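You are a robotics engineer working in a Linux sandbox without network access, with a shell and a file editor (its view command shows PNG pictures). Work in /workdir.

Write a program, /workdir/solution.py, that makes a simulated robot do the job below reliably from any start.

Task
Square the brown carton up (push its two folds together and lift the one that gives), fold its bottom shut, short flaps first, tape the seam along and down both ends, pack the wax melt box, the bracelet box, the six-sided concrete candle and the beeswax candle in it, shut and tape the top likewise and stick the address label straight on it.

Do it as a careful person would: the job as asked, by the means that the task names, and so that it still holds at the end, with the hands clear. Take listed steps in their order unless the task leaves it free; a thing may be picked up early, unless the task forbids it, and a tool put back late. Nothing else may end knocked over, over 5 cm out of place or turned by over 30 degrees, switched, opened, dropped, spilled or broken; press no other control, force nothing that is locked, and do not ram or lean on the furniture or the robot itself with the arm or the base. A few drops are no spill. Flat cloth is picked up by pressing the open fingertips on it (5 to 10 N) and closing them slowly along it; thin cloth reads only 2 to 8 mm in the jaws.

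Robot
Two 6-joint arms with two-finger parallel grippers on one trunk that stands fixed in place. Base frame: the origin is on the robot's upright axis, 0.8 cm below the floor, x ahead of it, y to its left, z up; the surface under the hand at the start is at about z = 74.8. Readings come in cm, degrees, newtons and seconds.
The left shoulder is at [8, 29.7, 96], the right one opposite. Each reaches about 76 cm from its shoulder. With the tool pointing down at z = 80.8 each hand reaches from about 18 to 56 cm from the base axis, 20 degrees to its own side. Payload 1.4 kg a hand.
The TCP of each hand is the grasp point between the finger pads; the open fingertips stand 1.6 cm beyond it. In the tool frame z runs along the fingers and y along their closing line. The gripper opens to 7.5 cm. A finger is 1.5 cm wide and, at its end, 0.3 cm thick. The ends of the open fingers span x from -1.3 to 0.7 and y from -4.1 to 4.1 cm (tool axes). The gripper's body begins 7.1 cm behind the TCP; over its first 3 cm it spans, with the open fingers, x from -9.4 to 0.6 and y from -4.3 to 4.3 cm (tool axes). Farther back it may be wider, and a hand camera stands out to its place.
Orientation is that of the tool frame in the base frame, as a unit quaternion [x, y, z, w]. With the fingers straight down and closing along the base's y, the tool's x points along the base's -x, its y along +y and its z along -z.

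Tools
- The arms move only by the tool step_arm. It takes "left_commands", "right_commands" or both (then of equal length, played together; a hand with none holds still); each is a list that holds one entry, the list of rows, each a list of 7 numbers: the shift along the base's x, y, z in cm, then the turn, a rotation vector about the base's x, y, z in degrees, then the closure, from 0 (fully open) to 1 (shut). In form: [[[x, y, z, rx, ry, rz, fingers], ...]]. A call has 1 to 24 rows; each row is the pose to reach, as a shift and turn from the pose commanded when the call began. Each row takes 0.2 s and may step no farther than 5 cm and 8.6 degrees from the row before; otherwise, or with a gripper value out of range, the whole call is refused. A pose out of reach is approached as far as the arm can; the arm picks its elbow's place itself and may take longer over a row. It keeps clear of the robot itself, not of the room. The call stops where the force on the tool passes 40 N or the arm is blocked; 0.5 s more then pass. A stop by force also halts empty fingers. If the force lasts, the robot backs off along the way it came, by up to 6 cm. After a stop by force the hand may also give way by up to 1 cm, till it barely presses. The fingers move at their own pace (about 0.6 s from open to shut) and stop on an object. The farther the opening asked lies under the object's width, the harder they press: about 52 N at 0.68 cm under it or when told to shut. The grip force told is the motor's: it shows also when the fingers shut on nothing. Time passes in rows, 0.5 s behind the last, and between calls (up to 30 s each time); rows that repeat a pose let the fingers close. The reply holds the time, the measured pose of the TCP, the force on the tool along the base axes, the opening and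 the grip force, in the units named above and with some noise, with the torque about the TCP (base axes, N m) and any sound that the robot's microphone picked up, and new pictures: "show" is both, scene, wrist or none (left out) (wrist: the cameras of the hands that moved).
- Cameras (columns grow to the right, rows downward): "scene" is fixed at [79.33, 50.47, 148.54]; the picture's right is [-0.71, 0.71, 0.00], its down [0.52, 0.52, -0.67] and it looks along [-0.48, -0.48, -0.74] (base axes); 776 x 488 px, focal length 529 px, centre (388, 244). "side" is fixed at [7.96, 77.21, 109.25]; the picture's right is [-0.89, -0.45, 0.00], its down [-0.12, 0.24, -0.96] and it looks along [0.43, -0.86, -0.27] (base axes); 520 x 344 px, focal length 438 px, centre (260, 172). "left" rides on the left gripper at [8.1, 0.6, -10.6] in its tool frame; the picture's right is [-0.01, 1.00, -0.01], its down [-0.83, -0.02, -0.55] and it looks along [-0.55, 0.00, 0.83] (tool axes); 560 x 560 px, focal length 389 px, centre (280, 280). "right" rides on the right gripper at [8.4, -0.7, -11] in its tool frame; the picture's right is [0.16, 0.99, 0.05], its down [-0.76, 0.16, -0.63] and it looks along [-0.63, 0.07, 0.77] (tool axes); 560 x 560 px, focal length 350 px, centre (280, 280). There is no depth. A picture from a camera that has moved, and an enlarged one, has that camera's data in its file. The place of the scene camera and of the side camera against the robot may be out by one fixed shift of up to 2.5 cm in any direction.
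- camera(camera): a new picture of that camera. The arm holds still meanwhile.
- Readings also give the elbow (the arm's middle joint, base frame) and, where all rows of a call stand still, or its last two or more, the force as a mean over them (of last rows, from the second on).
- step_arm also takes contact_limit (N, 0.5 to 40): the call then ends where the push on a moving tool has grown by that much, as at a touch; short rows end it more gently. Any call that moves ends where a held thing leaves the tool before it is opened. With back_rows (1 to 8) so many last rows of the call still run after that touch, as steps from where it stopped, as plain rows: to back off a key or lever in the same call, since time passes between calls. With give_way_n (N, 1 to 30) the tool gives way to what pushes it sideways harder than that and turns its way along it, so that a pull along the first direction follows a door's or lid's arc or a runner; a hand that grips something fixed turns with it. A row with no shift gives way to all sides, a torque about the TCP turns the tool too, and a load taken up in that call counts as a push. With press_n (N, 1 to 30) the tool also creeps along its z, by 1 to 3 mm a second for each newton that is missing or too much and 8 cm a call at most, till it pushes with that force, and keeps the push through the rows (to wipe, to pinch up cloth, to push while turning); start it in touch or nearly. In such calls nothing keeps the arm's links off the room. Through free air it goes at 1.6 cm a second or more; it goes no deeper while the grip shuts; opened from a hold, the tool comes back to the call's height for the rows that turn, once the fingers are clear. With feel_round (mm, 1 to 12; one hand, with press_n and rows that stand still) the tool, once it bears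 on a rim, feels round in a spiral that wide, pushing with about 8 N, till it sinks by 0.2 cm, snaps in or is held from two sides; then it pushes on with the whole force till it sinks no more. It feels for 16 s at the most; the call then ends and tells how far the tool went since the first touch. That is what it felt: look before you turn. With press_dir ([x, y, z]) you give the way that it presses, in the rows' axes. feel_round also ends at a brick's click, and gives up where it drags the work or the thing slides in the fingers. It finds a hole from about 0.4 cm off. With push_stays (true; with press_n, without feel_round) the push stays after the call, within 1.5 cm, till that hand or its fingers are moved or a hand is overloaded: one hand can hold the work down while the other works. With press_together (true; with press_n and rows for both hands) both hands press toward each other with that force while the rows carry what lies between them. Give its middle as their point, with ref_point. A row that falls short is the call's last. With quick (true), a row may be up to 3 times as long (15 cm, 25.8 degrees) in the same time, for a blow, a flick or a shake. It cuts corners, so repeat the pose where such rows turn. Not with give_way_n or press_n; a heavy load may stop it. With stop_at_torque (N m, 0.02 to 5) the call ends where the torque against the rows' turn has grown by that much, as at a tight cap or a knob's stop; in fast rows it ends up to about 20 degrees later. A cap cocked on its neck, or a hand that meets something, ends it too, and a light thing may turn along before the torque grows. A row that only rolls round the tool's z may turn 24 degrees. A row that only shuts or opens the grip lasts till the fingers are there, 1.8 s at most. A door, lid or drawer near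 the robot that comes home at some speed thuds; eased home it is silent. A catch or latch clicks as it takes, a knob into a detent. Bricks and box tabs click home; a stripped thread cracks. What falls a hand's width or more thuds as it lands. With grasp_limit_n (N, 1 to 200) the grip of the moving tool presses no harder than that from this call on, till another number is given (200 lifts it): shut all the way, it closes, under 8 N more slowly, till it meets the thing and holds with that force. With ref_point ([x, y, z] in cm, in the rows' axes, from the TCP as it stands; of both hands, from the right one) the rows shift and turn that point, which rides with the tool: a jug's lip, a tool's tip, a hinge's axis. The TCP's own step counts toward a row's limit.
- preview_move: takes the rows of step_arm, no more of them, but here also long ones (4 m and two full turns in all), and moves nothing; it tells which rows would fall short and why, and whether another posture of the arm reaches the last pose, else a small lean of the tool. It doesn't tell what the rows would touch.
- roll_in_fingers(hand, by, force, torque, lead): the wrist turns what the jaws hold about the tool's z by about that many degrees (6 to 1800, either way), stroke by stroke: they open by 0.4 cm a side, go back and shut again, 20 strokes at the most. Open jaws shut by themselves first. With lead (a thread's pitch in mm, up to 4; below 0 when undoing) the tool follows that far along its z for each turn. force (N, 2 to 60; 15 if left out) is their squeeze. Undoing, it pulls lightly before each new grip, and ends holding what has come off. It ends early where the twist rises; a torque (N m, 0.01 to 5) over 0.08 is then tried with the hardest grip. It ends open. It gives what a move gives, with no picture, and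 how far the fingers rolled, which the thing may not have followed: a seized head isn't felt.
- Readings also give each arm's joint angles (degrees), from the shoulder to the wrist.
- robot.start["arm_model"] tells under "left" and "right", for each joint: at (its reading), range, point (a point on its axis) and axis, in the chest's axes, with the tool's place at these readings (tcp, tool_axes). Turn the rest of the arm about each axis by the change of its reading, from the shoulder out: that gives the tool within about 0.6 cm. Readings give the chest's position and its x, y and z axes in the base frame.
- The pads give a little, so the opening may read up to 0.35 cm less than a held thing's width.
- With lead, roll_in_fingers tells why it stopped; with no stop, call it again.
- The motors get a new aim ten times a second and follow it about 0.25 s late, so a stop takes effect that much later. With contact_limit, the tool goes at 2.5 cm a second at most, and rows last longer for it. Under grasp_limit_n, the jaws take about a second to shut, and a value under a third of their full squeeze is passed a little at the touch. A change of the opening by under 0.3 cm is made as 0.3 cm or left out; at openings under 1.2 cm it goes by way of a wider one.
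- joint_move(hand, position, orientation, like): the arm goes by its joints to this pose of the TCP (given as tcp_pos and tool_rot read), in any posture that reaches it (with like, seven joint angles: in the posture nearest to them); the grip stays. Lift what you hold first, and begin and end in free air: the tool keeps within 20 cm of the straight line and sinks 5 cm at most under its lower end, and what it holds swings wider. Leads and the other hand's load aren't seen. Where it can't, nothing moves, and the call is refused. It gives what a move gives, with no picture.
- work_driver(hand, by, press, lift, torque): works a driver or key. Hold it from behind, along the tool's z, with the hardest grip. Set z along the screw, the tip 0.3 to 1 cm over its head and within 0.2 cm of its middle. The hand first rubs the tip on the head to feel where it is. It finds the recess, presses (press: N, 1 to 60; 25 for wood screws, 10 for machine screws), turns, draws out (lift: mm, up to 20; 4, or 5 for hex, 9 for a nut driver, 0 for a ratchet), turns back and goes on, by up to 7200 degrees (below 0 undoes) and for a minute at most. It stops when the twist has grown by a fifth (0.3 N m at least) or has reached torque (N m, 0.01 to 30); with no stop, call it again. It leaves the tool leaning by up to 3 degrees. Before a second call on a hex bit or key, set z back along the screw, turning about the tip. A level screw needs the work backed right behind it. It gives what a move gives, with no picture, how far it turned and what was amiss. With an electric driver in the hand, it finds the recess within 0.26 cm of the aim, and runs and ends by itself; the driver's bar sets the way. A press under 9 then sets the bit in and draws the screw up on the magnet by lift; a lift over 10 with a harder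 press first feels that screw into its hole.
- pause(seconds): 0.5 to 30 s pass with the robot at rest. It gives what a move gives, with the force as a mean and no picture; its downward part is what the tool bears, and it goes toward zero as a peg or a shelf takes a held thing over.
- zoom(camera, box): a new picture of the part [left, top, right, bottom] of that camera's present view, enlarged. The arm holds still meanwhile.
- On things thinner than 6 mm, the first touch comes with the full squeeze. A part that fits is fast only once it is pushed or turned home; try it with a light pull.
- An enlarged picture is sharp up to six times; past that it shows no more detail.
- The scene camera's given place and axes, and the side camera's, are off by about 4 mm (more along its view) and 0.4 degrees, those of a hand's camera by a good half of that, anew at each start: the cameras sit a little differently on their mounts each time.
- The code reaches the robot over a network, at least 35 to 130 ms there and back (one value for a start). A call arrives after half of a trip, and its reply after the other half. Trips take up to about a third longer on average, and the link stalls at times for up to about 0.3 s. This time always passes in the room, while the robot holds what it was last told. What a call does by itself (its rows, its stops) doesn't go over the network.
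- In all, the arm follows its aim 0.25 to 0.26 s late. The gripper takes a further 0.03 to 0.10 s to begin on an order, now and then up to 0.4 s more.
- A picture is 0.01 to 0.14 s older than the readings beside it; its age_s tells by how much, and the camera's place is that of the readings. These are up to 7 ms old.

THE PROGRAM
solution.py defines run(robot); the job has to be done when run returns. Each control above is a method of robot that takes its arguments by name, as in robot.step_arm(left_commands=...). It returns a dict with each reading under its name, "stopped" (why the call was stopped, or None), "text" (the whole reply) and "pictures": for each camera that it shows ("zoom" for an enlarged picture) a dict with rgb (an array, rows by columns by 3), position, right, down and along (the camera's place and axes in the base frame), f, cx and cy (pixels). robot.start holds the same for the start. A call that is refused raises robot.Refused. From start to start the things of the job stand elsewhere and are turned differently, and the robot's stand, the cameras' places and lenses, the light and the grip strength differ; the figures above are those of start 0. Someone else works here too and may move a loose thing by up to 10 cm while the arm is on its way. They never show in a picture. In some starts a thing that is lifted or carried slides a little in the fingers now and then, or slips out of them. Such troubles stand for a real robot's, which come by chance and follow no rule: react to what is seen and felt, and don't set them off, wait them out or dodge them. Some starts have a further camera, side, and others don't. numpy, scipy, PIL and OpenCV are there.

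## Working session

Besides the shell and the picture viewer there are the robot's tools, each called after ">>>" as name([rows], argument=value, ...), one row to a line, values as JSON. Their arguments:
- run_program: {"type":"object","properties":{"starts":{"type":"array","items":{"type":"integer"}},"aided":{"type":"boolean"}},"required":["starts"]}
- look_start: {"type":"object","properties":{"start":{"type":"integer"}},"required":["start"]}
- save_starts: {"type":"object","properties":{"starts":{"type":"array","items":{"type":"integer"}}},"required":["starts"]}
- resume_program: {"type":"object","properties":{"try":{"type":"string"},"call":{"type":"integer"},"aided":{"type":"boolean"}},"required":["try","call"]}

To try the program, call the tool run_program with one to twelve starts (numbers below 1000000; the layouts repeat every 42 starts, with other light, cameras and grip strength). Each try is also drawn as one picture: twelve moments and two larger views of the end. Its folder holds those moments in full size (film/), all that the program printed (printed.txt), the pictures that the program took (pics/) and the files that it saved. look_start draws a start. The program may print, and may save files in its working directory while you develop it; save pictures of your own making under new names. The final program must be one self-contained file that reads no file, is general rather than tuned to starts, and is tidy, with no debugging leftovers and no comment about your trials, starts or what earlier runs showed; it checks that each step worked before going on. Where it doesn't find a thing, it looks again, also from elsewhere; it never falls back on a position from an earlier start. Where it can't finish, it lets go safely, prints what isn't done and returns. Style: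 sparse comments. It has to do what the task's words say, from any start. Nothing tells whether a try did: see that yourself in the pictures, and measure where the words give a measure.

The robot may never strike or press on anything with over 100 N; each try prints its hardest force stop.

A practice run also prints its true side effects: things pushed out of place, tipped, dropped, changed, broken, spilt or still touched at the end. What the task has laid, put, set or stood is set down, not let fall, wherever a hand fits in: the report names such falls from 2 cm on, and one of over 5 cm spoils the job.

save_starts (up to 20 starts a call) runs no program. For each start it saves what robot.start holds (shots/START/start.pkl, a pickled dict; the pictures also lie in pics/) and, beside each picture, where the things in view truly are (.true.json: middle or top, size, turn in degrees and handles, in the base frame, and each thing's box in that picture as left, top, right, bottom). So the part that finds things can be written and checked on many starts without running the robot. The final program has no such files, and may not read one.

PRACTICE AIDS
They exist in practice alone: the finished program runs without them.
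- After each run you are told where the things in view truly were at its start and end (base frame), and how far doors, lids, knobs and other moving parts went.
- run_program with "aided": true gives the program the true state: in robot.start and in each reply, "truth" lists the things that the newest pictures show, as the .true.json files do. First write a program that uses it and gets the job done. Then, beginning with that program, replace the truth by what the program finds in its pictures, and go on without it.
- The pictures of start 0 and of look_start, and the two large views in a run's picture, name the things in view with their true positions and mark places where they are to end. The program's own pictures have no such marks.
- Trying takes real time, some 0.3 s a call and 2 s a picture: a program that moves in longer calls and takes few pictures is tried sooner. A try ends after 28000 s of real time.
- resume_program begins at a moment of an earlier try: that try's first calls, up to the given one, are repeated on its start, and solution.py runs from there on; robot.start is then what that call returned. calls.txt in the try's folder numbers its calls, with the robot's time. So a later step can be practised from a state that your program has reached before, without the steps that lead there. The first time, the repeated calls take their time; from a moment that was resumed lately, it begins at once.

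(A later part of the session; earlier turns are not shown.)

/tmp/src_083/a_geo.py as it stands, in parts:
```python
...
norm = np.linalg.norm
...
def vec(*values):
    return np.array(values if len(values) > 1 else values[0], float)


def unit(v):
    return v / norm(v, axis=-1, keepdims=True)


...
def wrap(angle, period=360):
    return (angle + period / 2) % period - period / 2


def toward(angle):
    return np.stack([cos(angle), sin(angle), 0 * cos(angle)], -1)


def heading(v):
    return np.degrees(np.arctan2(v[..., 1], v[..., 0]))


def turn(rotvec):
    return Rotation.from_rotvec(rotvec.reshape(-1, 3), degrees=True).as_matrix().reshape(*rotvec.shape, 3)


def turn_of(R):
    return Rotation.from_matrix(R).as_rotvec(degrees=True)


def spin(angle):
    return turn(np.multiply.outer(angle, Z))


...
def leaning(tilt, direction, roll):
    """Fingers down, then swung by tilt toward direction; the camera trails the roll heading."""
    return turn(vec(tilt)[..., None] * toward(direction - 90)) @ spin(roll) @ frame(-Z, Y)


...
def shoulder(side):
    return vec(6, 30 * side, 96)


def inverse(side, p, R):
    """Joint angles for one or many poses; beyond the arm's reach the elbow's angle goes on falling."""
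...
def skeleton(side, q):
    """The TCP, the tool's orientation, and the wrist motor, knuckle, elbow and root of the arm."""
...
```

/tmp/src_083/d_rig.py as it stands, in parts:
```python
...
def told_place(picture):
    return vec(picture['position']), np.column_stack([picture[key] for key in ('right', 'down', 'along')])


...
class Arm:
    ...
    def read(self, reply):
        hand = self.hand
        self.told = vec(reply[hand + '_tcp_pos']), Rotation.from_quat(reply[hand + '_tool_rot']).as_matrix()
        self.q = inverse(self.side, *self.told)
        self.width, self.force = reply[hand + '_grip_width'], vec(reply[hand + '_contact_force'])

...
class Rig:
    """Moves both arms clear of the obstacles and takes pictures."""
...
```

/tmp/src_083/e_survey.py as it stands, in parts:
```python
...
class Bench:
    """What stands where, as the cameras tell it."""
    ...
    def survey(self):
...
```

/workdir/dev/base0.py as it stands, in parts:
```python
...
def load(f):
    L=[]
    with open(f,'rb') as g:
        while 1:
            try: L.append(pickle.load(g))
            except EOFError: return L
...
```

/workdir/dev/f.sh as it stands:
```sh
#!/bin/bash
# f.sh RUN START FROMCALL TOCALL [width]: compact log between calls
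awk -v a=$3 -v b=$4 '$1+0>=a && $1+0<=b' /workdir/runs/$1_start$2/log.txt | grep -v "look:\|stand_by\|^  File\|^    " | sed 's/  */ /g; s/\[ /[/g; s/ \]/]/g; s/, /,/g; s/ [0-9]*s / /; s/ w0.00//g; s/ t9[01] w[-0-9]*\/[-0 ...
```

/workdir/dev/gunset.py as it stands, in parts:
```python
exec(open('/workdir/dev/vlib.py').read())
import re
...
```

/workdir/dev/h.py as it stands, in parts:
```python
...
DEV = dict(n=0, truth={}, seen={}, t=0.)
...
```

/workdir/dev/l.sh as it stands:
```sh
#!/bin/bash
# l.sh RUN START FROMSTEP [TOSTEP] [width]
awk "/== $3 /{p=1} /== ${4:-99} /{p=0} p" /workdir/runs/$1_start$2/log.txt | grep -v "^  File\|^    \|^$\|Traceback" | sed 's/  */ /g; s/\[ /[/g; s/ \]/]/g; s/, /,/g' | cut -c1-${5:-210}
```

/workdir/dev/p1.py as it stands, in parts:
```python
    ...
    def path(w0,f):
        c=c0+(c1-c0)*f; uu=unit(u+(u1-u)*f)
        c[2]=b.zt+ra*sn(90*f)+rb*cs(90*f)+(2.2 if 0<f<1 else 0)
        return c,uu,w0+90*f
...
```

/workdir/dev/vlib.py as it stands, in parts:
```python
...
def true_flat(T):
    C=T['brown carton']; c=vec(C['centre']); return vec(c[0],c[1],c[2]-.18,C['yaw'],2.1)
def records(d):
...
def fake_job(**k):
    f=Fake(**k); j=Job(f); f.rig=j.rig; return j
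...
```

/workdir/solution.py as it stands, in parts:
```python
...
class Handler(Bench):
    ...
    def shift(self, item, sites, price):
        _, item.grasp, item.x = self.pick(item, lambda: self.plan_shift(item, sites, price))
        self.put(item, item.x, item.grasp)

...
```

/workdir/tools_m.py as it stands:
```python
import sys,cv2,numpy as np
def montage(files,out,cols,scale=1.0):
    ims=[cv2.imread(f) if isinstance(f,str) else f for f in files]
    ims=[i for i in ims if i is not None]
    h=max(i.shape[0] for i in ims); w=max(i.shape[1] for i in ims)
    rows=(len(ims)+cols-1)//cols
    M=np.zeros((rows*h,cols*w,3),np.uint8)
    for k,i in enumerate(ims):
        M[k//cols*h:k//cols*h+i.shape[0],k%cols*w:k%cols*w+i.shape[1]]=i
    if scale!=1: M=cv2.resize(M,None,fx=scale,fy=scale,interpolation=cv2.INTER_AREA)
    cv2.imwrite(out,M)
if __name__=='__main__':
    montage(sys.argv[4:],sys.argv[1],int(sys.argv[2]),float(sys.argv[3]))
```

View /workdir/runs/083_start27/film.png

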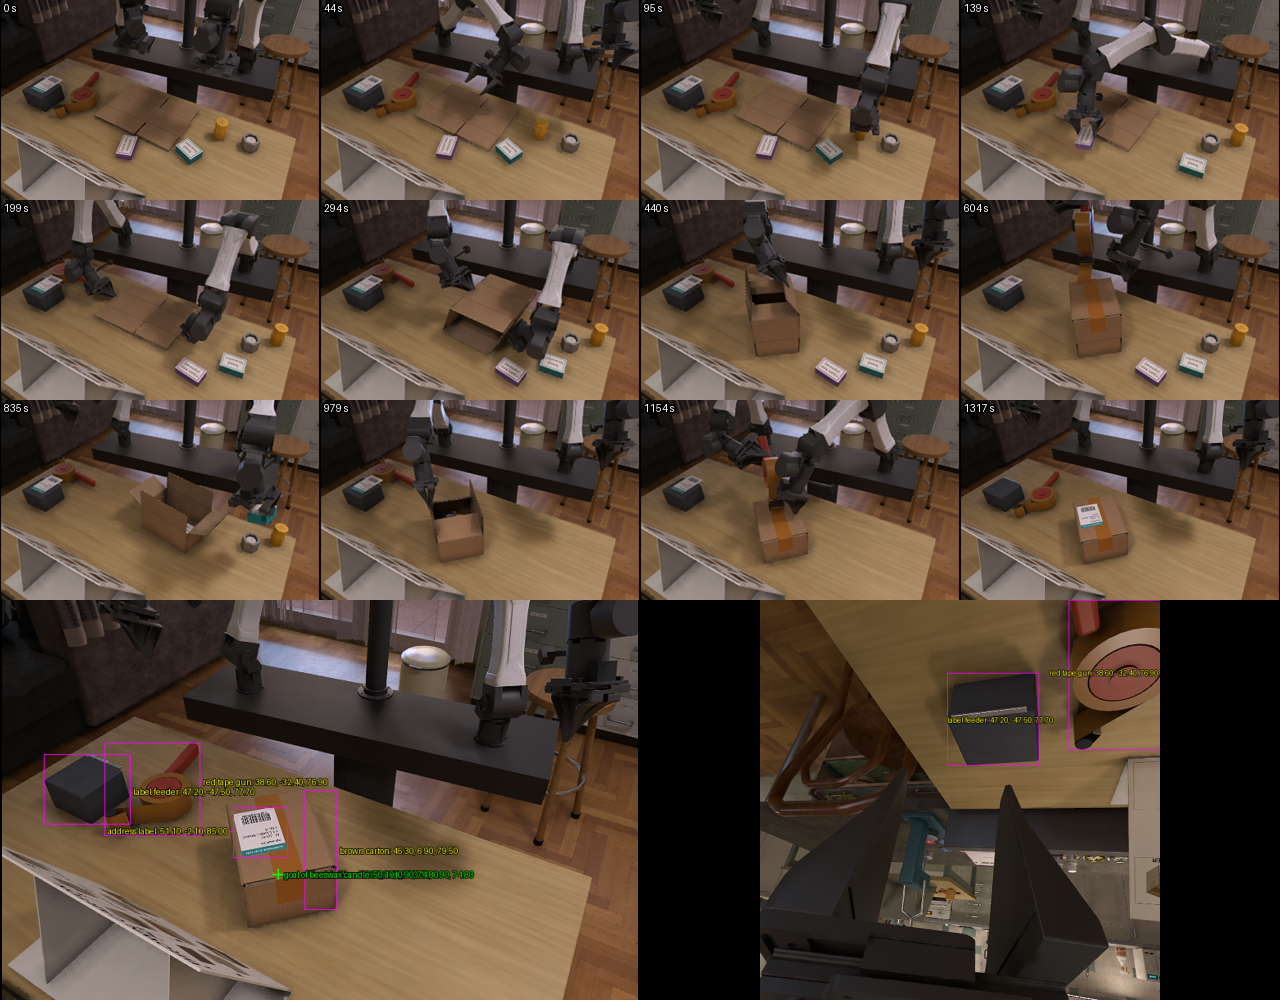

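```bash
cd /workdir; dev/f.sh 083 27 286 324 200 | sed 's/ C\[.*T[0-9,-]*//' | grep -v "look:" | cut -c1-170; echo; dev/l.sh 083 70 2 3 190 | grep -v "look:\|settle\|stand_by" | sed 's/ B[0-9,-]* T.*//' | head -60
```

```text
286 roll:1894 R[29.6 -16.1 105.5] F[5 -3 0] w2.18 m10 rip
286 roller [-11.5 -0.2 1.] 29 true [-9.7 -0.6 0.8] 28 1 90 f [-4 -1 0] [0.2 -0.1 -0.1]
287 roll:1894 R[29.6 -16. 105.1] F[-1 0 1] w2.18 m14 
287 roller [-11.1 -0.1 1.] 27 true [-9.4 -0.5 0.8] 27 1 90 f [0 -1 -2] [0.2 -0.1 -0.1]
288 roll:1894 R[30.7 -16. 104.3] F[0 -2 -1] w2.18 m12 
288 roller [-9.4 -1.3 1.4] 23 true [-8. -1.4 0.8] 24 0 86 f [6 4 -4] [1.9 0.7 -0.1]
289 roll:1894 R[31.2 -14.7 102.7] F[4 -4 0] w2.18 m12 
289 roller [-7.4 -0.5 1.3] 18 true [-6.2 -0.5 0.8] 19 0 86 f [2 2 -4] [3.5 1. -0.1]
290 roll:1894 R[31. -14.4 101.2] F[-2 0 4] w2.18 m12 gap2.6 rip
290 roller [-6.8 0.1 0.9] 15 true [-5.5 0.1 0.8] 15 1 87 f [-1 -1 -5] [3.9 1. -0.1]
291 roll:1894 R[33.6 -12.4 104.2] F[-5 1 -1] w2.18 m18 gap0.6 rip
291 roller [-5.1 0.3 1.] 24 true [-3.8 0.3 0.8] 24 1 86 f [-2 -1 -4] [1.2 0.8 -0.1]
292 roll:1894 R[35.9 -10.7 106.5] F[-9 -6 0] w2.18 m24 gap-1.5 rip
292 roller [-4.1 0.6 0.9] 33 true [-2.9 0.4 0.9] 33 2 88 f [3 1 -8] [1.2 0.4 -0.1]
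293 roll:1894 R[37. -9.8 108.3] F[-13 -11 5] w2.18 m22 gap-1.9 rip
293 roller [-5. 1.5 0.5] 43 true [-4.1 0. 0.9] 42 4 91 f [7 3 -14] [1.2 -0.5 -0.1]
294 roll:1894 R[33.7 -13.4 107.1] F[4 1 6] w2.18 m13 gap1.5 rip
294 roller [-8.5 0.3 0.4] 37 true [-6.4 -0.1 0.8] 35 3 91 f [-5 -2 -7] [1.2 -0.6 -0.1]
295 run_tape:1916 L[44.5 8.9 98.1] F[8 -3 2] m26 
296 put:1257 !!STOP stopped in row 9 (right hand): the arm was blocked; the commanded pose is now the measured one R[30.4 -15.8 108.8] F[-2 0 2] w2.32 m4 r
296 !!TROUBLE stopped in row 9 (right hand): the arm was blocked; the commanded pose is now the measured one
297 withdraw:2315 R[27.5 -13.3 113.7] F[2 -1 -6] w2.18 m12 
300 put:1257 R[29.7 -42.4 80.3] F[1 0 -1] w2.18 m11 snap
302 inhand tape gun 0.63 [-0.1 -0.1 -0.3 0.2 1.8 -0.2] ERR[0.4 0.2 0.2] 15
303 put:1259 R[29.7 -42.7 75.5] F[-4 -1 -1] w2.18 m8 
304 release:1196 R[29.8 -43.5 76.] F[-3 -1 1] w4.98 m8 
305 put:1261 R[30. -43. 80.9] F[1 0 -4] w4.98 m12 
311 watch 0.46 [49.4 -0.9 74.1 36.1 89.4 90. 90. 90. 90. 0.] ERR[0.2 0.2 0.] 1
311 strip 0.7958971824023726 [0.15 -0.04 0.] -0.15041942742507786
316 watch 0.48 [49.2 -0.9 74.1 36. 89.4 90. 90. 90. 90. 0.] ERR[-0. 0.2 0.] 1
316 strip 0.7714472455648926 [0.09 -0.06 0.] -0.14857563020271414
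317 == 8 turn_over
317 side 0.3305621038708819 -4.0 12.0 [0.03 0.22 -0.98] 7.0
317 side 0.3383118523381238 -28.0 16.0 [-0.12 -0.52 -0.85] 7.0
319 carry_by_walls:1993 L[42.4 8.5 86.7] F[0 -1 5] m7 
320 carry_by_walls:1993 R[56. -10.1 87.2] F[4 -1 0] m7 
321 carry_by_walls:2001 L[44.7 5.6 87.4] F[-8 14 0] m11 R[54.1 -7.8 86.7] F[-6 -9 1] m11 
321 slack -0.67
322 carry_by_walls:2001 L[42.4 8. 87.1] F[-5 0 4] m8 R[42.5 -7.6 87.] F[4 -1 -4] m7 
322 slack 0.17
322 !!TROUBLE the carton has slipped from the fingertips
323 withdraw:2315 R[39.8 -13.6 98.9] F[0 2 -4] m7 

78 139s == 2 square
81 143s see carton 0.64 [41.96 3.81 73.71 -100.49 2.1] ERR[-0. -0.1 0.5] -0
82 146s break_open:1572 L[43.6 15.5 77.2] F[-2 0 2] w0.00 m33 C[42.0,3.9,73.4] y-100 t0 w2/178
83 150s break_open:1572 R[36.3 -23.6 77.3] F[-5 1 2] w1.08 m19 C[42.0,3.9,73.4] y-100 t0 w2/178
84 152s break_open:1574 L[43.8 15.5 73.5] F[-6 0 3] w0.00 m47 R[36.3 -23.3 73.6] F[0 -2 6] w1.08 m32 C[42.0,3.9,73.4] y-100 t0 w2/178
84 152s tops [-0.35 -0.54]
85 153s break_open:1577 L[43.7 15.6 73.7] F[6 -2 -3] w0.00 m46 R[36.4 -23.4 73.7] F[-1 -1 2] w1.08 m32 C[42.0,3.9,73.4] y-100 t0 w2/178
86 155s break_open:1578 L[42.9 12.9 74.3] F[2 1 -1] w0.00 m47 R[37.1 -20.7 74.4] F[2 -2 0] w1.08 m32 C[42.0,3.7,73.4] y-100 t0 w2/178
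87 156s break_open:1579 L[42.8 12.3 74.5] F[-2 0 -1] w0.00 m46 R[37.2 -20.2 76.1] F[1 0 -3] w1.08 m32 C[42.1,4.1,73.4] y-100 t0 w2/178
88 159s break_open:1581 L[42.2 9.6 76.4] F[-2 1 -2] w0.00 m37 R[37.8 -17.7 78.3] F[-3 1 0] w1.08 m32 C[42.1,4.1,73.4] y-100 t0 w2/178
89 161s arc:1569 L[43. 12.5 74.4] F[4 0 -1] w0.00 m42 R[37.8 -17.6 82.5] F[-1 -1 -4] w1.08 m32 C[42.1,4.1,73.4] y-100 t0 w2/178
89 161s shrink 1.4667474283743687
90 164s arc:1569 L[43.3 13.3 74.] F[7 -1 0] w0.00 m48 R[39. -11.5 87.5] F[-2 0 -1] w1.08 m38 C[42.1,4.1,73.4] y-100 t0 w2/178
92 172s arc:1569 L[43.6 14.3 73.9] F[-6 -2 2] w0.00 m48 R[37.2 -20.2 80.6] F[0 1 3] w1.08 m34 C[42.3,4.9,73.4] y-101 t0 w2/178
93 174s break_open:1591 L[44.3 17.6 78.] F[0 0 -4] w0.00 m37 R[36.6 -23.3 85.3] F[1 0 -4] w1.08 m35 C[42.6,6.1,73.4] y-101 t0 w2/178
98 177s tube 0.36 [42. 5.85 73.71 -101.61 34.4] ERR[-0.6 -0.2 0.5] -1 C[42.6,6.1,73.4] y-101 t0 w2/178
98 177s tube 0.63 [42.45 6.26 73.71 -100.91 1.74] ERR[-0.1 0.2 0.5] 0 C[42.6,6.1,73.4] y-101 t0 w2/178
101 188s see carton 0.59 [42.48 6.2 73.71 -101.11 1.74] ERR[-0.1 0.1 0.5] -0
102 191s drag:1538 L[40.6 8.8 79.9] F[6 -3 -2] w0.00 m30 C[42.6,6.1,73.4] y-101 t0 w2/178
103 193s drag:1538 R[40.6 -11. 80.] F[-5 -2 2] w0.00 m40 C[42.6,6.1,73.4] y-101 t0 w2/178
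104 194s drag:1539 L[41. 8.8 76.] F[-1 0 4] w0.00 m54 R[40.7 -11. 75.9] F[-1 0 3] w0.00 m52 C[42.6,6.1,73.4] y-101 t0 w2/178
105 196s drag:1541 L[41. 8.8 74.8] F[-2 0 2] w0.00 m54 R[40.7 -11.1 74.8] F[0 0 3] w0.00 m52 C[42.6,6.1,73.4] y-101 t0 w2/178
106 199s drag:1546 L[40. 6.2 74.4] F[-4 7 7] w0.00 m52 R[40.8 -13.7 74.4] F[-1 2 8] w0.00 m48 C[42.0,4.1,73.6] y-99 t1 w2/178
107 200s drag:1547 L[40.7 6.8 80.1] F[0 -1 -4] w0.00 m42 R[40.4 -13.4 79.9] F[0 0 -3] w0.00 m42 C[42.0,3.9,73.4] y-99 t0 w2/178
113 206s see carton 0.63 [41.84 3.73 73.71 -98.6 1.74] ERR[-0.2 -0.2 0.5] 0
114 210s break_open:1572 L[43.2 15.7 77.] F[-6 0 3] w0.00 m42 C[42.0,3.9,73.4] y-99 t0 w2/178
115 212s break_open:1572 R[37.3 -23.5 76.9] F[-5 0 2] w0.81 m26 C[42.0,3.9,73.4] y-99 t0 w2/178
116 214s break_open:1574 L[43.3 15.8 73.4] F[0 -1 3] w0.00 m50 R[37.2 -23.4 73.6] F[-2 -2 5] w0.81 m35 C[42.0,3.9,73.4] y-99 t0 w2/178
116 214s tops [-0.42 -0.52]
117 215s break_open:1577 L[43.3 15.8 73.5] F[-1 -1 0] w0.00 m49 R[37.3 -23.4 73.6] F[2 -2 0] w0.81 m35 C[42.0,3.9,73.4] y-99 t0 w2/178
118 217s break_open:1578 L[42.7 12.8 74.3] F[-1 1 1] w0.00 m47 R[37.7 -20.6 74.4] F[-1 0 1] w0.81 m35 C[42.0,4.4,73.4] y-99 t0 w2/178
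119 218s break_open:1579 L[42.6 12.4 74.6] F[4 1 -1] w0.00 m46 R[38.2 -20.1 76.1] F[4 -1 -4] w0.81 m35 C[42.0,4.4,73.4] y-99 t0 w2/178
120 221s break_open:1581 L[41.8 9.2 77.1] F[2 1 1] w0.00 m35 R[38.1 -17.3 78.6] F[0 -1 -2] w0.81 m35 C[42.0,4.4,73.4] y-99 t0 w2/178
121 224s arc:1569 L[42.7 12.6 74.4] F[2 0 1] w0.00 m41 R[38.4 -17.6 82.6] F[0 -1 -3] w0.81 m36 C[42.0,4.4,73.4] y-99 t0 w2/178
121 224s shrink 1.2140440980333018
122 226s arc:1569 L[43. 13.3 73.9] F[2 0 2] w0.00 m49 R[39.5 -11.6 87.3] F[-2 -1 -2] w0.81 m41 C[42.1,4.4,73.4] y-99 t0 w2/178
124 234s arc:1569 L[43.1 13.9 73.9] F[3 -1 1] w0.00 m51 R[37.8 -20.5 80.5] F[-1 2 4] w0.81 m37 C[42.1,4.7,73.4] y-99 t0 w2/178
125 236s break_open:1591 L[43.7 17.7 78.] F[3 1 -3] w0.00 m40 R[37.4 -23.6 85.2] F[1 0 -4] w0.81 m38 C[42.6,7.5,73.4] y-98 t0 w2/178
130 239s tube 0.3 [38.15 -2.26 73.71 -97.73 55.27] ERR[-4.4 -9.8 0.5] 0 C[42.6,7.5,73.4] y-98 t0 w2/178
130 239s tube 0.63 [42.41 7.55 73.71 -98.49 1.69] ERR[-0.2 0. 0.5] -0 C[42.6,7.5,73.4] y-98 t0 w2/178
133 250s see carton 0.64 [42.57 7.63 73.71 -98.24 1.69] ERR[-0. 0.1 0.5] -0
134 253s drag:1538 L[41. 10.2 80.3] F[-2 1 2] w0.00 m31 C[42.6,7.5,73.4] y-98 t0 w2/178
135 256s drag:1538 R[41.3 -9.6 80.1] F[-6 -3 1] w0.00 m29 C[42.6,7.5,73.4] y-98 t0 w2/178
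136 257s drag:1539 L[41.3 10.3 75.9] F[-1 0 4] w0.00 m53 R[41.7 -9.7 75.9] F[-1 1 2] w0.00 m50 C[42.6,7.5,73.4] y-98 t0 w2/178
137 259s drag:1541 L[41.3 10.3 74.7] F[-1 0 2] w0.00 m53 R[41.6 -9.8 74.7] F[-4 -2 3] w0.00 m50 C[42.6,7.5,73.4] y-98 t0 w2/178
138 262s drag:1546 L[41.1 6.2 74.2] F[-5 8 6] w0.00 m51 R[40.3 -13.7 74.5] F[4 5 8] w0.00 m46 C[42.5,3.8,73.5] y-102 t0 w2/178
139 263s drag:1547 L[40.9 6.9 80.] F[1 -1 -4] w0.00 m41 R[40.5 -13.3 80.] F[0 0 -4] w0.00 m42 C[42.4,3.6,73.4] y-102 t0 w2/178
145 270s see carton 0.64 [42.25 3.46 73.71 -102.12 1.69] ERR[-0.2 -0.1 0.5] -0
146 273s break_open:1572 L[44.2 15.5 77.2] F[-8 0 3] w0.00 m32 C[42.4,3.6,73.4] y-102 t0 w2/178
147 276s break_open:1572 R[36.1 -23.4 77.1] F[-1 1 3] w1.40 m27 C[42.4,3.6,73.4] y-102 t0 w2/178
148 277s break_open:1574 L[44.5 15.4 73.4] F[0 0 3] w0.00 m44 R[35.9 -23.5 73.7] F[-3 -1 5] w1.40 m30 C[42.4,3.6,73.4] y-102 t0 w2/178
148 277s tops [-0.43 -0.53]
149 278s break_open:1577 L[44.5 15.4 73.5] F[-4 1 0] w0.00 m43 R[36. -23.5 73.8] F[0 -1 -2] w1.40 m30 C[42.4,3.6,73.4] y-102 t0 w2/178
150 280s break_open:1578 L[43.5 12.5 74.1] F[-3 1 1] w0.00 m45 R[36.7 -21. 74.5] F[1 -1 2] w1.40 m30 C[42.3,3.1,73.4] y-102 t0 w2/178
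151 282s break_open:1579 L[43.5 12. 74.5] F[-5 2 1] w0.00 m45 R[37.1 -20.4 76.3] F[1 0 -3] w1.40 m30 C[42.5,3.7,73.4] y-102 t0 w2/178
152 284s break_open:1581 L[42.1 8.1 77.3] F[-3 1 1] w0.00 m33 R[37.5 -17.1 79.5] F[-4 0 0] w1.40 m30 C[42.5,3.7,73.4] y-102 t0 w2/178
153 287s arc:1569 L[43.3 12.1 74.1] F[6 -2 -2] w0.00 m40 R[37.5 -17.9 82.7] F[0 0 -4] w1.40 m30 C[42.5,3.7,73.4] y-102 t0 w2/178
153 287s shrink 1.2379645636917829
154 290s arc:1569 L[43.9 12.8 73.9] F[-2 -2 2] w0.00 m45 R[38.7 -12. 87.4] F[0 -1 -3] w1.40 m36 C[42.5,3.7,73.4] y-102 t0 w2/178
156 298s arc:1569 L[44.1 13.5 73.8] F[-2 -2 3] w0.00 m45 R[36.5 -20.6 80.5] F[-5 1 2] w1.40 m32 C[42.6,4.1,73.4] y-102 t0 w2/178
```

```bash
cd /workdir; sed -n '/^def poke_fold/,/^def pinch/p;/    def drag(self)/,/    def tube_pinch/p' src/g_carton.py | head -150
```

```text
def poke_fold(side, opening, out, height, push=0., down=0., tilt=33.):
    """With one fingertip on the table, the other one's edge is as high as that fold's crease."""
    fold = right_fold(FLAT)[0] if side < 0 else -LONG / 2
    return Aim(vec(fold - side * (out + (opening + .6) * cos(tilt)), 0, height), leaning(tilt, 90 - 90 * side, 90),
               closure(opening), vec(side * push, 0, -down), vec(-.3, side * (opening / 2 + .3), 1.6))


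def stop_fold(corner, push=0.):
    """The left fingertips at the lying carton's left fold; they yield as its wall leans over."""
    return poke_fold(1, 0, np.interp(corner, (104, 135), (0, 6)), max(0, corner - 110) / 16, push, 0,
                     np.interp(corner, (45, 95), (33, 48)))


def fork_fold(corner, push=0.):
    """The right fingers as a fork round the lying carton's right fold."""
    fold, seat = right_fold(corner), vec(-.3, 0, np.interp(corner, (40, 90, 135), (.2, 1, 1.5)))
    return Aim(fold, leaning(np.interp(corner, (25, 95, 135), (50, 42, 24)), 180, 90), closure(FORK),
               -push * unit(fold + LONG / 2 * X), seat)


def pinch(hinge, angle=0., grip=None):
    def drag(self):
        """Slides the flat carton under two fingertips to where both hands reach its folds."""
        for _ in range(8):
            self.find(self.left, self.carton, 36)
            now = self.carton.x[:4]
            off = wrap(self.goal - now)
            if norm(off[:2]) < 2.2 and abs(off[3]) < 5:
                return
            way = [self.drag_way(self.goal, f) for f in np.linspace(0, min(1, 50 / (abs(off[3]) + 1)) ** .67, 5)]
            back = spin(-(now[3] + way[-1][3]) / 2)
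            nearer = np.interp((now[:3] + SHORT / 2 * toward(now[3]))[0], (42, 52), (0, 4))
            aims = {}
            for arm in self.rig.arms:
                point = SHORT / 2 * X + back @ vec(-nearer, 10 * arm.side, 1.2)
                tilt = np.arange(8, 36, 3)
                R = back @ leaning(tilt, -30 * arm.side, 0)
                q = np.concatenate([postures(arm, site, [Aim(point, R)]) for site in way], 1)
                aims[arm] = Aim(point, R[np.argmin(lack(margin(q).min(1), 10) + tilt / 20)], 1)
                self.go(arm, now, above(aims[arm], 5))
            self.play(now, {arm: [above(aim, .7)] for arm, aim in aims.items()}, 2)
            pressing = dict(press_n=4, press_dir=[0, 0, -1])
            self.rig.move({arm: [arm.order] for arm in aims}, rest=6, **pressing)
            paths = {}
            for arm, aim in aims.items():
                along = [seen_from_base(site, above(aim, .7)) for site in way]
                paths[arm] = [arm.to(b.point + 1.6 * unit(b.point - a.point), b.R) for a, b in zip(along, along[1:])]
            self.rig.move(paths, .7, **pressing)
            self.play(way[-1], {arm: [above(aim, 7)] for arm, aim in aims.items()}, 2)
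            self.carton.x[:4] = way[-1]
            self.rig.stand_by(self.right)
        raise Failed('the flat carton does not slide into place')

    def break_open(self, attempt):
        """Pushes the flat carton's folds together at their creases and lifts the right one as it gives."""
        site, arms = self.carton.x, self.rig.arms
        openings, push = {self.left: 0, self.right: (1.1, .8, 1.45)[attempt % 3]}, min(24 + 3 * attempt, 31)
        tops = dict.fromkeys(arms, 0)

        def both(out, lift, *forces):
            return {arm: [poke_fold(arm.side, openings[arm], out, tops[arm] + lift[arm is self.right], *forces)]
                    for arm in arms}

        def arc(*stages):
            paths = {arm: [] for arm in arms}
            for corner, force in stages:
                fold = right_fold(corner)
                (left,), (right,) = both(0, (0, 0), force, force * fold[2] / 30).values()
                paths[self.left].append(left)
                paths[self.right].append(right._replace(point=right.point + fold - right_fold(FLAT)))
            self.play(site, paths, .9, rest=2)

        for arm, (aim,) in both(1.3, (3, 3)).items():
            self.go(arm, site, aim)
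        touching = both(1.3, (-.7, -.7))
        self.play(site, touching, rest=2)
        tops = {arm: arm.point(aim.by)[2] - self.level for arm, (aim,) in touching.items()}
        log('tops', vec([*tops.values()]))
        self.play(site, both(1.3, (.1, .1)))
        self.play(site, both(0, (0, 0), 9, 1.5), .5)
        self.play(site, both(0, (0, 1.5), 11, 1))
        span = norm(self.left.point() - self.right.point())
        self.play(site, both(0, (0, 1.5), push, 1), .6, rest=2)
        arc((14, .7 * push), (24, 11), (36, 9))
        log('shrink', span - norm(self.left.point() - self.right.point()))
        if span - norm(self.left.point() - self.right.point()) > 1:
            arc((50, 6), (70, 4))
            self.rig.wait(3)
            arc((55, 2), (40, 0), (30, -3))
            site[4] = 40
        else:
            arc((8, 6), (FLAT, 0))
        self.rig.move({arm: [arm.shifted(up * Z - 3 * arm.side * toward(site[3])) for up in (1, 5)] for arm in arms}, 1.5)

    def bend_over(self, furthest, seconds):
        """Leads the right fold on past square and holds it there, since the card springs back."""
        site = self.carton.x
        corner = site[4]
        self.go(self.left, site, above(stop_fold(corner), 0, 4))
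        self.go(self.right, site, above(fork_fold(corner), 0, 4)._replace(grip=closure(3.5)))
        stages = [(corner, 0), *((angle, 4) for angle in np.linspace(corner, 100, 6)),
                  *((angle, 2) for angle in np.linspace(105, furthest, 4))]
        self.play(site, {self.left: [stop_fold(*stage) for stage in stages],
                         self.right: [fork_fold(*stage) for stage in stages]}, .8)
        self.rig.wait(seconds)
        self.play(site, {self.left: [above(stop_fold(furthest), 1, 3)] * 3,
                         self.right: [fork_fold(115), fork_fold(100), above(fork_fold(90), 0, 5)]})
        site[4] = 88

    def watch_angle(self, slack, *angles):
        """Measures the place of the lying or tumbling carton and its angle, trying the likelier ones first."""
        carton = self.carton
        views = [self.rig.look(arm, carton.middle, 36, 45) for arm in self.rig.arms] + [self.rig.scene(carton.middle, 24)]
        best = Fit(0, None, None)
        for options, yaws in zip((*angles, np.hstack(angles)), (*[range(-18, 19, 6)] * 2, range(-90, 90, 9))):
            guesses = [x for angle in np.unique(options)
                       for x in search(carton.model, np.r_[carton.x[:4], angle], 13, yaws, views, 1.5, 1)]
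            found = best_fit(carton.model, guesses, (1.5, 1.5, 0, 5, slack), views, window=1.5)
            log('tube', round(found.evidence, 2), found.x, miss(carton, found.x), flaps())
            best = max(best, found, key=lambda found: found.evidence)
            if best.evidence > SURE:
                break
        if best.evidence < .35:
            raise Failed('the carton is not where it was left')
        carton.x = best.x

    def watch_tube(self):
        self.watch_angle(8, np.maximum(self.carton.x[4] + vec(-10, 0, 10), FLAT), np.arange(FLAT, 110, 10))

    def square(self):
        carton, furthest, seconds = self.carton, 132, 15
        for attempt in range(8):
            if carton.x[4] < 18:
                self.drag()
                self.break_open(attempt)
            elif carton.x[4] < 86 - attempt / 2:
                if carton.x[4] > 70:
                    furthest, seconds = 137, 30
                self.bend_over(furthest, seconds)
            else:
                return
            self.watch_tube()
        raise Failed('the carton does not stay square')

    @staticmethod
    def tube_pinch(corner):
```

```bash
cd /workdir; f(){ dev/f.sh 083 $1 $2 $3 230 | grep "roller\|inhand\|rip\|snap\|watch" | sed 's/roll:.* m[0-9]*//; s/ t90.*T[0-9,-]*//' | awk '/roller|inhand|watch/{print $0, s; s=""; next}{s=$2" "$3" "$4}'; }; f 27 255 287; echo; f 27 545 576;  for r in 082 083; do echo; for d in runs/${r}_start*; do echo -n "${d#runs/} "; grep " tops " $d/log.txt | sed 's/.*tops//' | tr '\n' ' ' | cut -c1-60; echo; done; done | grep -v '^$'
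```

```text
262 inhand tape gun 0.32 [0.3 -0.1 -0.4 0. 1.3 0.] ERR[2.4 0.3 -0.1] -32 
264 roller [14.9 -1.1 3.3] 36 true [14. -0.4 2.7] 38 -3 88 f [3 3 -2] [0. 0.7 0.] 
265 roller [14.4 0.8 -1.2] 45 true [14. 1. -1.7] 46 -9 89 f [1 0 -1] [-0. 0.2 0.] 
266 roller [14.4 0.1 -3.8] 53 true [13.4 0.7 -4.2] 54 -15 89 f [1 1 -3] [-0. 0.1 0.] 
268 roller [12.8 0.2 -4.2] 57 true [12.3 0.8 -4.4] 57 -16 89 f [-6 1 -3] [0.2 -0. 0.] 
269 roller [12.9 -0.5 -2.9] 56 true [12.2 0.8 -3.] 56 -15 89 f [-6 1 -1] [0.4 0.3 0.] C[45.9,4.8,86.9] y-145 B98,96,91,89
270 roller [12.6 -0.4 -2.2] 53 true [12.3 1. -2.4] 52 -13 87 f [-7 1 2] [0.2 0.5 0.] 
271 roller [11.7 0.3 0.5] 50 true [11. 1.5 0.3] 50 -7 89 f [-4 1 -1] [0.2 -0.3 0.] C[45.9,4.8,86.9] y-145 B98,96,91,90
272 roller [10.9 0.2 1.1] 48 true [10.4 1.3 1.] 48 -4 90 f [-4 0 -2] [0.2 -0.4 0.] 
273 roller [8.6 0.6 0.9] 50 true [7.4 1.6 0.8] 51 2 92 f [0 0 -4] [0.2 -0.7 0.] 
274 roller [7.6 0.8 0.6] 47 true [7.2 1.5 0.8] 47 5 93 f [-3 -2 -5] [0.2 -1.2 -0.2] 
275 roller [7.7 0.4 0.7] 47 true [7.2 1.4 0.9] 47 5 94 f [-1 -2 -6] [0.2 -1.4 -0.2] 
278 roller [4.8 -0. 0.6] 46 true [4.9 0.2 0.8] 46 4 93 f [-3 -2 -6] [0.2 -1.2 -0.2] gap2.3 C[45.8,5.0,86.9] y-145
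279 roller [1.1 0.2 0.6] 45 true [1.7 -0. 0.8] 45 5 94 f [-3 -2 -6] [0.2 -1.3 -0.3] gap0.4 C[45.8,5.0,86.9] y-145
280 roller [-2.7 0.1 0.6] 42 true [-1.3 -0.5 0.9] 40 4 93 f [-4 -2 -6] [0.2 -1.3 -0.2] gap0.5 C[45.8,5.0,86.9] y-145
281 roller [-6. -0.1 0.6] 36 true [-4.2 -1. 0.9] 35 3 92 f [-4 -2 -6] [0.2 -1.1 -0.2] gap2.6 C[45.8,5.0,86.9] y-145
282 roller [-8.9 -0.7 0.6] 31 true [-7.1 -1.5 0.8] 30 2 91 f [-7 -3 -4] [0.2 -0.7 -0.2] C[45.8,5.0,86.9] y-145 B97,96,91,91
283 roller [-8.9 -0.3 0.7] 31 true [-7. -1.4 0.9] 29 2 90 f [-1 -1 -6] [0.2 -0.5 -0.1] 
285 roller [-10.1 -0.4 0.8] 30 true [-8.3 -0.5 0.7] 29 2 90 f [-5 -2 -2] [0.2 -0.3 -0.1] C[46.1,4.5,86.9] y-145 B97,96,91,91
286 roller [-11.5 -0.2 1.] 29 true [-9.7 -0.6 0.8] 28 1 90 f [-4 -1 0] [0.2 -0.1 -0.1] C[46.1,4.5,86.9] y-145 B97,96,91,91
287 roller [-11.1 -0.1 1.] 27 true [-9.4 -0.5 0.8] 27 1 90 f [0 -1 -2] [0.2 -0.1 -0.1] 

545 inhand tape gun 0.32 [0.2 -0.1 -0.3 0.1 1.3 0.3] ERR[2.2 0.2 0.] -36 
547 roller [14.6 -0.7 3.3] 36 true [13.8 0.4 3.2] 38 -3 88 f [3 3 -2] [0. 0.4 0.] 
548 roller [14.5 0.7 -1.1] 45 true [13.8 1.2 -1.4] 46 -9 89 f [0 0 0] [0. 0. 0.] 
549 roller [14.5 -0.1 -3.7] 53 true [13.6 0.8 -3.8] 54 -15 89 f [1 1 -3] [-0. 0.1 0.] 
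551 roller [12.7 0.2 -4.5] 57 true [12.5 1.1 -4.2] 57 -15 89 f [-7 0 -1] [0.1 -0. 0.] C[45.3,6.9,79.5] y39 B90,-,-,90
552 roller [12.6 -0.3 -3.] 57 true [12.4 1.1 -2.7] 56 -15 89 f [-7 1 -1] [0.1 0.2 0.] 
553 roller [12.7 -0.6 -1.4] 55 true [12.3 1.2 -1.2] 54 -11 89 f [-7 1 -1] [0.3 0.5 0.] C[45.3,6.9,79.5] y39 B90,-,-,90
554 roller [11.7 0.7 0.2] 53 true [11. 2.1 0.5] 53 -4 92 f [-6 0 0] [0.3 -0.5 0.] C[45.3,6.9,79.5] y39 B90,-,-,90
555 roller [10.1 0.7 0.7] 53 true [9.3 2.1 0.9] 53 1 93 f [-3 0 -1] [0.3 -0.9 0.] 
556 roller [8.5 0.3 0.6] 50 true [7.6 1.5 0.9] 51 4 93 f [-2 -1 -3] [0.3 -1.1 0.] 
557 roller [7.5 0.2 0.3] 48 true [7.4 1.4 1.] 47 4 93 f [-3 -2 -5] [0.3 -1.2 -0.5] 
558 roller [7.9 0. 0.3] 47 true [7.6 1.2 0.9] 46 4 93 f [0 -1 -6] [0.3 -1.2 -0.5] 
561 roller [4.8 0. 0.2] 46 true [5.1 0.9 0.9] 45 4 93 f [-4 -2 -6] [0.3 -1.2 -0.6] gap2.4 C[45.3,6.9,79.5] y39
562 roller [1.1 0.3 0.2] 45 true [1.8 0.7 0.9] 44 4 94 f [-3 -2 -6] [0.3 -1.4 -0.6] gap0.7 C[45.3,6.9,79.5] y39
563 roller [-2.8 0.3 0.1] 42 true [-1.8 0.5 0.9] 41 4 94 f [-4 -2 -6] [0.3 -1.4 -0.6] gap0.6 C[45.3,6.9,79.5] y39
564 roller [-6. -0.2 0.1] 37 true [-4.7 -0.1 1.] 35 3 93 f [-3 -1 -7] [0.3 -1.1 -0.6] gap2.5 C[45.3,6.9,79.5] y39
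565 roller [-9. -0.6 0.2] 32 true [-7.5 -0.6 0.9] 30 2 91 f [-5 -2 -6] [0.3 -0.7 -0.6] C[45.3,6.9,79.5] y39 B90,-,90,-
566 roller [-9. -0.4 0.3] 31 true [-7.7 -0.6 0.8] 30 1 91 f [3 1 -9] [0.3 -0.5 -0.5] 
568 roller [-10.1 -0.5 0.4] 30 true [-8.6 -0.4 0.9] 29 1 90 f [-2 0 -5] [0.3 -0.2 -0.5] 
569 roller [-11.4 -0.2 0.6] 29 true [-10.1 -0.2 0.8] 29 1 90 f [-2 0 -2] [0.3 -0.1 -0.5] C[45.3,6.9,79.5] y39 B90,-,90,-
570 roller [-11. -0.1 0.6] 27 true [-9.8 -0. 0.8] 27 1 90 f [3 2 -4] [0.3 0. -0.5] 
571 roller [-9.3 -1.2 1.] 23 true [-8.3 -0.8 0.8] 24 0 86 f [4 3 -2] [2. 0.7 -0.5] 
572 roller [-7.4 -0.6 0.8] 18 true [-6.6 -0. 0.9] 19 0 85 f [5 3 -5] [3.5 1.1 -0.5] 
573 roller [-6.9 0.1 0.5] 15 true [-6. 0.6 0.9] 15 1 87 f [3 1 -7] [3.9 1. -0.5] gap2.9 C[45.3,6.9,79.5] y39
574 roller [-5. 0.2 0.7] 24 true [-4.3 0.6 0.8] 25 1 86 f [1 1 -6] [1.2 0.9 -0.5] gap0.4 C[45.3,6.9,79.5] y39
575 roller [-3.8 0.2 0.6] 33 true [-3.1 0.7 1.] 33 2 87 f [4 2 -9] [1.2 0.7 -0.5] gap-1.9 C[45.3,6.9,79.5] y39
576 roller [-4.9 1.5 0.] 43 true [-4.1 0.9 0.9] 42 1 90 f [7 3 -14] [1.2 -0.2 -0.5] 
082_start24  [-0.17 -0.11]  [-0.18 -0.08] 
082_start25  [-0.35 -0.26]  [-0.29 -0.23] 
082_start26  [-0.29 -0.08] 
082_start27  [-0.27 -0.64]  [-0.28 -0.31] 
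082_start28  [-0.46 -0.14] 
082_start29  [-0.39 -0.4 ]  [-0.41 -0.41] 
082_start30  [-0.31 -0.42] 
082_start31  [-0.3  -0.21]  [-0.31 -0.23] 
082_start86  [-0.5 -0.1] 
082_start87  [-0.4  -0.09]  [-0.41 -0.11] 
082_start88 
082_start89  [-0.33 -0.27]  [-0.31 -0.32] 
083_start26  [-0.24  0.01] 
083_start27  [-0.32 -0.68]  [-0.3  -0.49] 
083_start66  [-0.4  -0.41]  [-0.42 -0.41] 
083_start68  [-0.29 -0.19] 
083_start70  [-0.35 -0.54]  [-0.42 -0.52]  [-0.43 -0.53]  [-0.62 -0.52] 
083_start72  [-0.38 -0.21]  [-0.38 -0.19] 
083_start87  [-0.29 -0.1 ]  [-0.26 -0.13] 
083_start88  [-0.09  0.05]  [-0.07  0.07] 
083_start90  [-0.12 -0.2 ] 
083_start91  [-0.28 -0.17]  [-0.24 -0.18] 
083_start92  [-0.22 -0.04] 
083_start93  [-0.14 -0.17]  [-0.13 -0.17] 
```

```bash
cd /workdir; mkdir -p /tmp/cal; cat > /tmp/cache.py <<'E'
import sys
exec(open('/workdir/dev/vlib.py').read())
def log(*a): pass
class Done(Exception): pass
_c=Bench.calibrate
def cal(s,guess,views,sightings):
    x=_c(s,guess,views,sightings); s.n=getattr(s,'n',0)+1
    if s.n==2:
        D=dict(guess=guess,scene=told_place(s.rig.scene_picture),mounts=[a.mount for a in s.rig.arms],seen=[(v.tag,f.x,f.places[0],f.evidence) for v,f in zip(views,sightings)],truth=true_flat(DEV['truth']) if 'brown carton' in DEV['truth'] else None)
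        pickle.dump(D,open('/tmp/cal/'+d+'.pkl','wb')); raise Done
    return x
Bench.calibrate=cal
_v=Rig.view
def view(s,arm): v=_v(s,arm); v.tag=(arm.side,arm.q); return v
Rig.view=view
_s=Rig.scene
def scene(s,*a): v=_s(s,*a); v.tag=(0,None); return v
Rig.scene=scene
for d in sys.argv[1:]:
    DEV['truth'].clear()
    try: fake_job(d='/workdir/runs/'+d).survey()
    except Done: pass
    except Exception as e: print(d,repr(e)[:80])
E
L=$(python3 - <<'E'
import glob,os
S={}
for d in sorted(glob.glob('/workdir/runs/07[5-9]_start*')+glob.glob('/workdir/runs/08*_start*')):
    if os.path.exists(d+'/start.pkl'): S[d.split('start')[1]]=os.path.basename(d)
print(*S.values())
E
); echo $L | wc -w; time (echo $L | xargs -n 8 -P 2 python3 /tmp/cache.py); ls /tmp/cal | wc -l
```

```text
48
48
real	3m50.333s
user	7m8.085s
sys	0m23.018s
```

```bash
cd /workdir; cat > /tmp/eb.py <<'E'
exec(open('/workdir/dev/vlib.py').read())
from scipy.optimize import minimize
def cam(side,q,mount,e):
    # e: 6 joints, 3 base, 3 tilt, 3 cam shift(tool axes), 3 cam turn, 6 gains(%), 2 lengths, 3 sag
    p0,R0,(m,k,el,r)=skeleton(side,q); out=toward(-side*q[0])
    hand=p0-12*R0[:,2]-3*R0[:,0]
    sag=np.r_[0,e[26]*((hand-r)@out+.8*(k-r)@out+(el-r)@out)/70,e[27]*((hand-el)@out+.6*(k-el)@out)/40,e[28]*((hand-k)@out)/12,0,0]
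    p,R,(m,k,el,r)=skeleton(side,q+e[:6]+e[18:24]/100*(q-vec(20,25,85,50,90,10))+sag)
    p=p+e[24]*unit(el-r)+e[25]*unit(k-el)
    T=turn(e[9:12]); p=T@(p-shoulder(side))+shoulder(side)+e[6:9]; R=T@R
    return p+R@(mount[0]+e[12:15]),R@turn(e[15:18])@mount[1]
N=29
def meas(c,A,place): return (c-place[0])@place[1], place[1].T@A
data=[]
for f in sorted(glob.glob('/tmp/cal/*.pkl')):
    D=pickle.load(open(f,'rb')); t=D['truth']
    if t is None or abs(wrap(t[3]-D['guess'][3]))>5 or norm((t-D['guess'])[:2])>2: print('skip',f); continue
    ct=t[:3]+7.5*toward(t[3])
    for side,mount in zip((1,-1),D['mounts']):
        S=[(q,meas(x[:3]+7.5*toward(x[3]),spin(x[3]),pl)) for (s,q),x,pl,ev in D['seen'] if s==side and ev>.4]
        def res(e):
            o=[]
            for q,(a,A) in S:
                b,B=meas(ct,spin(t[3]),cam(side,q,mount,e)); o+=[*(b-a),*turn_of(B@A.T)]
            return vec(o)
        sd=np.r_[[1,2,2,4,3,3],[2]*3,[.5]*3,[1]*3,[.3]*3,[.1]*11]
        s=least_squares(lambda u:np.r_[res(u*sd)/.3,u],np.zeros(N),ftol=1e-3); e=s.x*sd; J=s.jac[:-N]*.3/sd
        data.append((os.path.basename(f)[:-4],side,J,J@e-res(e),[q for q,_ in S]))
pickle.dump(data,open('/tmp/eb.pkl','wb')); print(len(data))
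E
time python3 /tmp/eb.py; cat > /tmp/eb2.py <<'E'
exec(open('/workdir/dev/vlib.py').read())
from scipy.optimize import minimize
data=pickle.load(open('/tmp/eb.pkl','rb')); N=29
def ref(side,x,y,z,tilt):
    p=vec(x,y*side,z); h=heading(p-shoulder(side)); q=inverse(side,p,leaning(tilt,h,0)); R=skeleton(side,q)[1]
    J=(skeleton(side,q+.01*np.eye(6))[0]-p).T*100
    return J,np.cross(np.radians(np.eye(3)),p-shoulder(side)).T,R
H0=dict(j1=.6,j2=.6,j3=.8,j4=2.5,j5=1.6,j6=2.5,base=.3,tilt=.4,cs=.3,ct=.25,gain=.2,wgain=.2,ln=.05,sag2=.2,sag3=.2,sag4=.2,nl=.15,nz=.3,nr=.5,nrz=.3)
L0=dict(a=.5,b=.2,c=.2,rx=4.3,ry=2.7,rz=9.2,rt=0.,m2=0,m3=0,m4=0,o2=0,o3=0,o4=0,mz=0,bx=0,bz=0)
def prior(h,side):
    sd=vec(*[h['j%d'%i] for i in range(1,7)],*[h['base']]*3,*[h['tilt']]*3,*[h['cs']]*3,*[h['ct']]*3,*[h['gain']]*3,*[h['wgain']]*3,*[h['ln']]*2,h['sag2'],h['sag3'],h['sag4'])
    J,T,R=ref(side,h['rx']*10,h['ry']*10,h['rz']*10,h['rt']*10); d=np.zeros((3,N)); d[:,:6]=J; d[:,9:12]=T
    M=np.eye(N); M[6:9]-=h['a']*d; M[:3]-=h['b']*np.linalg.solve(J[:,:3],d); M[12:15]-=h['c']*R.T@d
    mu=np.zeros(N); mu[26:29]=h['m2'],h['m3'],h['m4']; mu[1:4]=h['o2'],h['o3'],h['o4']; mu[14]=h['mz']; mu[6]=h['bx']; mu[8]=h['bz']
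    return mu,M*sd
def nll(h,each=False):
    P={s:prior(h,s) for s in(1,-1)}; o=[]
    for name,side,J,y,_ in data:
        mu,M=P[side]; A=J@M; C=A@A.T+np.diag(np.tile(vec(h['nl'],h['nl'],h['nz'],h['nr'],h['nr'],h['nrz'])**2,len(y)//6))
        L=np.linalg.cholesky(C); r=np.linalg.solve(L,y-J@mu); o.append((r@r/2,np.log(np.diag(L)).sum()))
    return vec(o) if each else np.sum(o)
def fit_h(**fix):
    K=[k for k in {**H0,**L0} if k not in fix]
    def H(u): return {**fix,**{k:np.exp(v) if k in H0 else v for k,v in zip(K,u)}}
    s=minimize(lambda u:nll(H(u)),[np.log(H0[k]) if k in H0 else L0[k] for k in K],method='L-BFGS-B',options=dict(maxiter=70)); h=H(s.x)
    print(round(s.fun,1),' '.join(f'{k}={v:.2f}' for k,v in h.items()),flush=True); return h
if __name__=='__main__':
    h=fit_h(**eval('dict(%s)'%sys.argv[1])); pickle.dump(h,open('/tmp/h_%s.pkl'%sys.argv[2],'wb'))
    e=nll(h,True)[:,0]; print([(data[i][0],data[i][1],round(e[i])) for i in np.argsort(-e)[:5]])
E
export OMP_NUM_THREADS=1 OPENBLAS_NUM_THREADS=1; time (python3 /tmp/eb2.py "" free > /tmp/o1.txt & python3 /tmp/eb2.py "a=1,b=0,c=0" A > /tmp/o2.txt; wait); cat /tmp/o1.txt /tmp/o2.txt
```

```text
96
-1921.9 j1=0.28 j2=0.43 j3=0.22 j4=2.42 j5=1.34 j6=2.12 base=0.08 tilt=0.31 cs=0.22 ct=0.14 gain=0.03 wgain=0.02 ln=0.06 sag2=0.02 sag3=0.05 sag4=0.08 nl=0.10 nz=0.16 nr=0.41 nrz=0.28 a=0.93 b=0.05 c=-0.02 rx=3.91 ry=2.76 rz=7.56 rt=-0.19 m2=0.38 m3=0.28 m4=0.42 o2=-0.40 o3=0.00 o4=1.08 mz=-0.03 bx=0.73 bz=-0.15
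[('076_start44', -1, 72), ('081_start64', 1, 69), ('081_start63', 1, 50), ('081_start63', -1, 46), ('083_start27', -1, 46)]
-1918.4 a=1.00 b=0.00 c=0.00 j1=0.26 j2=0.41 j3=0.21 j4=2.38 j5=1.34 j6=2.12 base=0.08 tilt=0.31 cs=0.22 ct=0.14 gain=0.03 wgain=0.02 ln=0.07 sag2=0.01 sag3=0.02 sag4=0.06 nl=0.10 nz=0.16 nr=0.41 nrz=0.28 rx=4.02 ry=2.72 rz=7.68 rt=-0.13 m2=0.37 m3=0.26 m4=0.43 o2=-0.38 o3=0.02 o4=1.10 mz=-0.03 bx=0.76 bz=-0.14
[('076_start44', -1, 72), ('081_start64', 1, 68), ('081_start63', 1, 50), ('083_start27', -1, 47), ('081_start63', -1, 46)]
real	0m17.253s
user	0m17.345s
sys	0m0.068s

real	0m11.298s
user	0m21.179s
sys	0m0.044s
```

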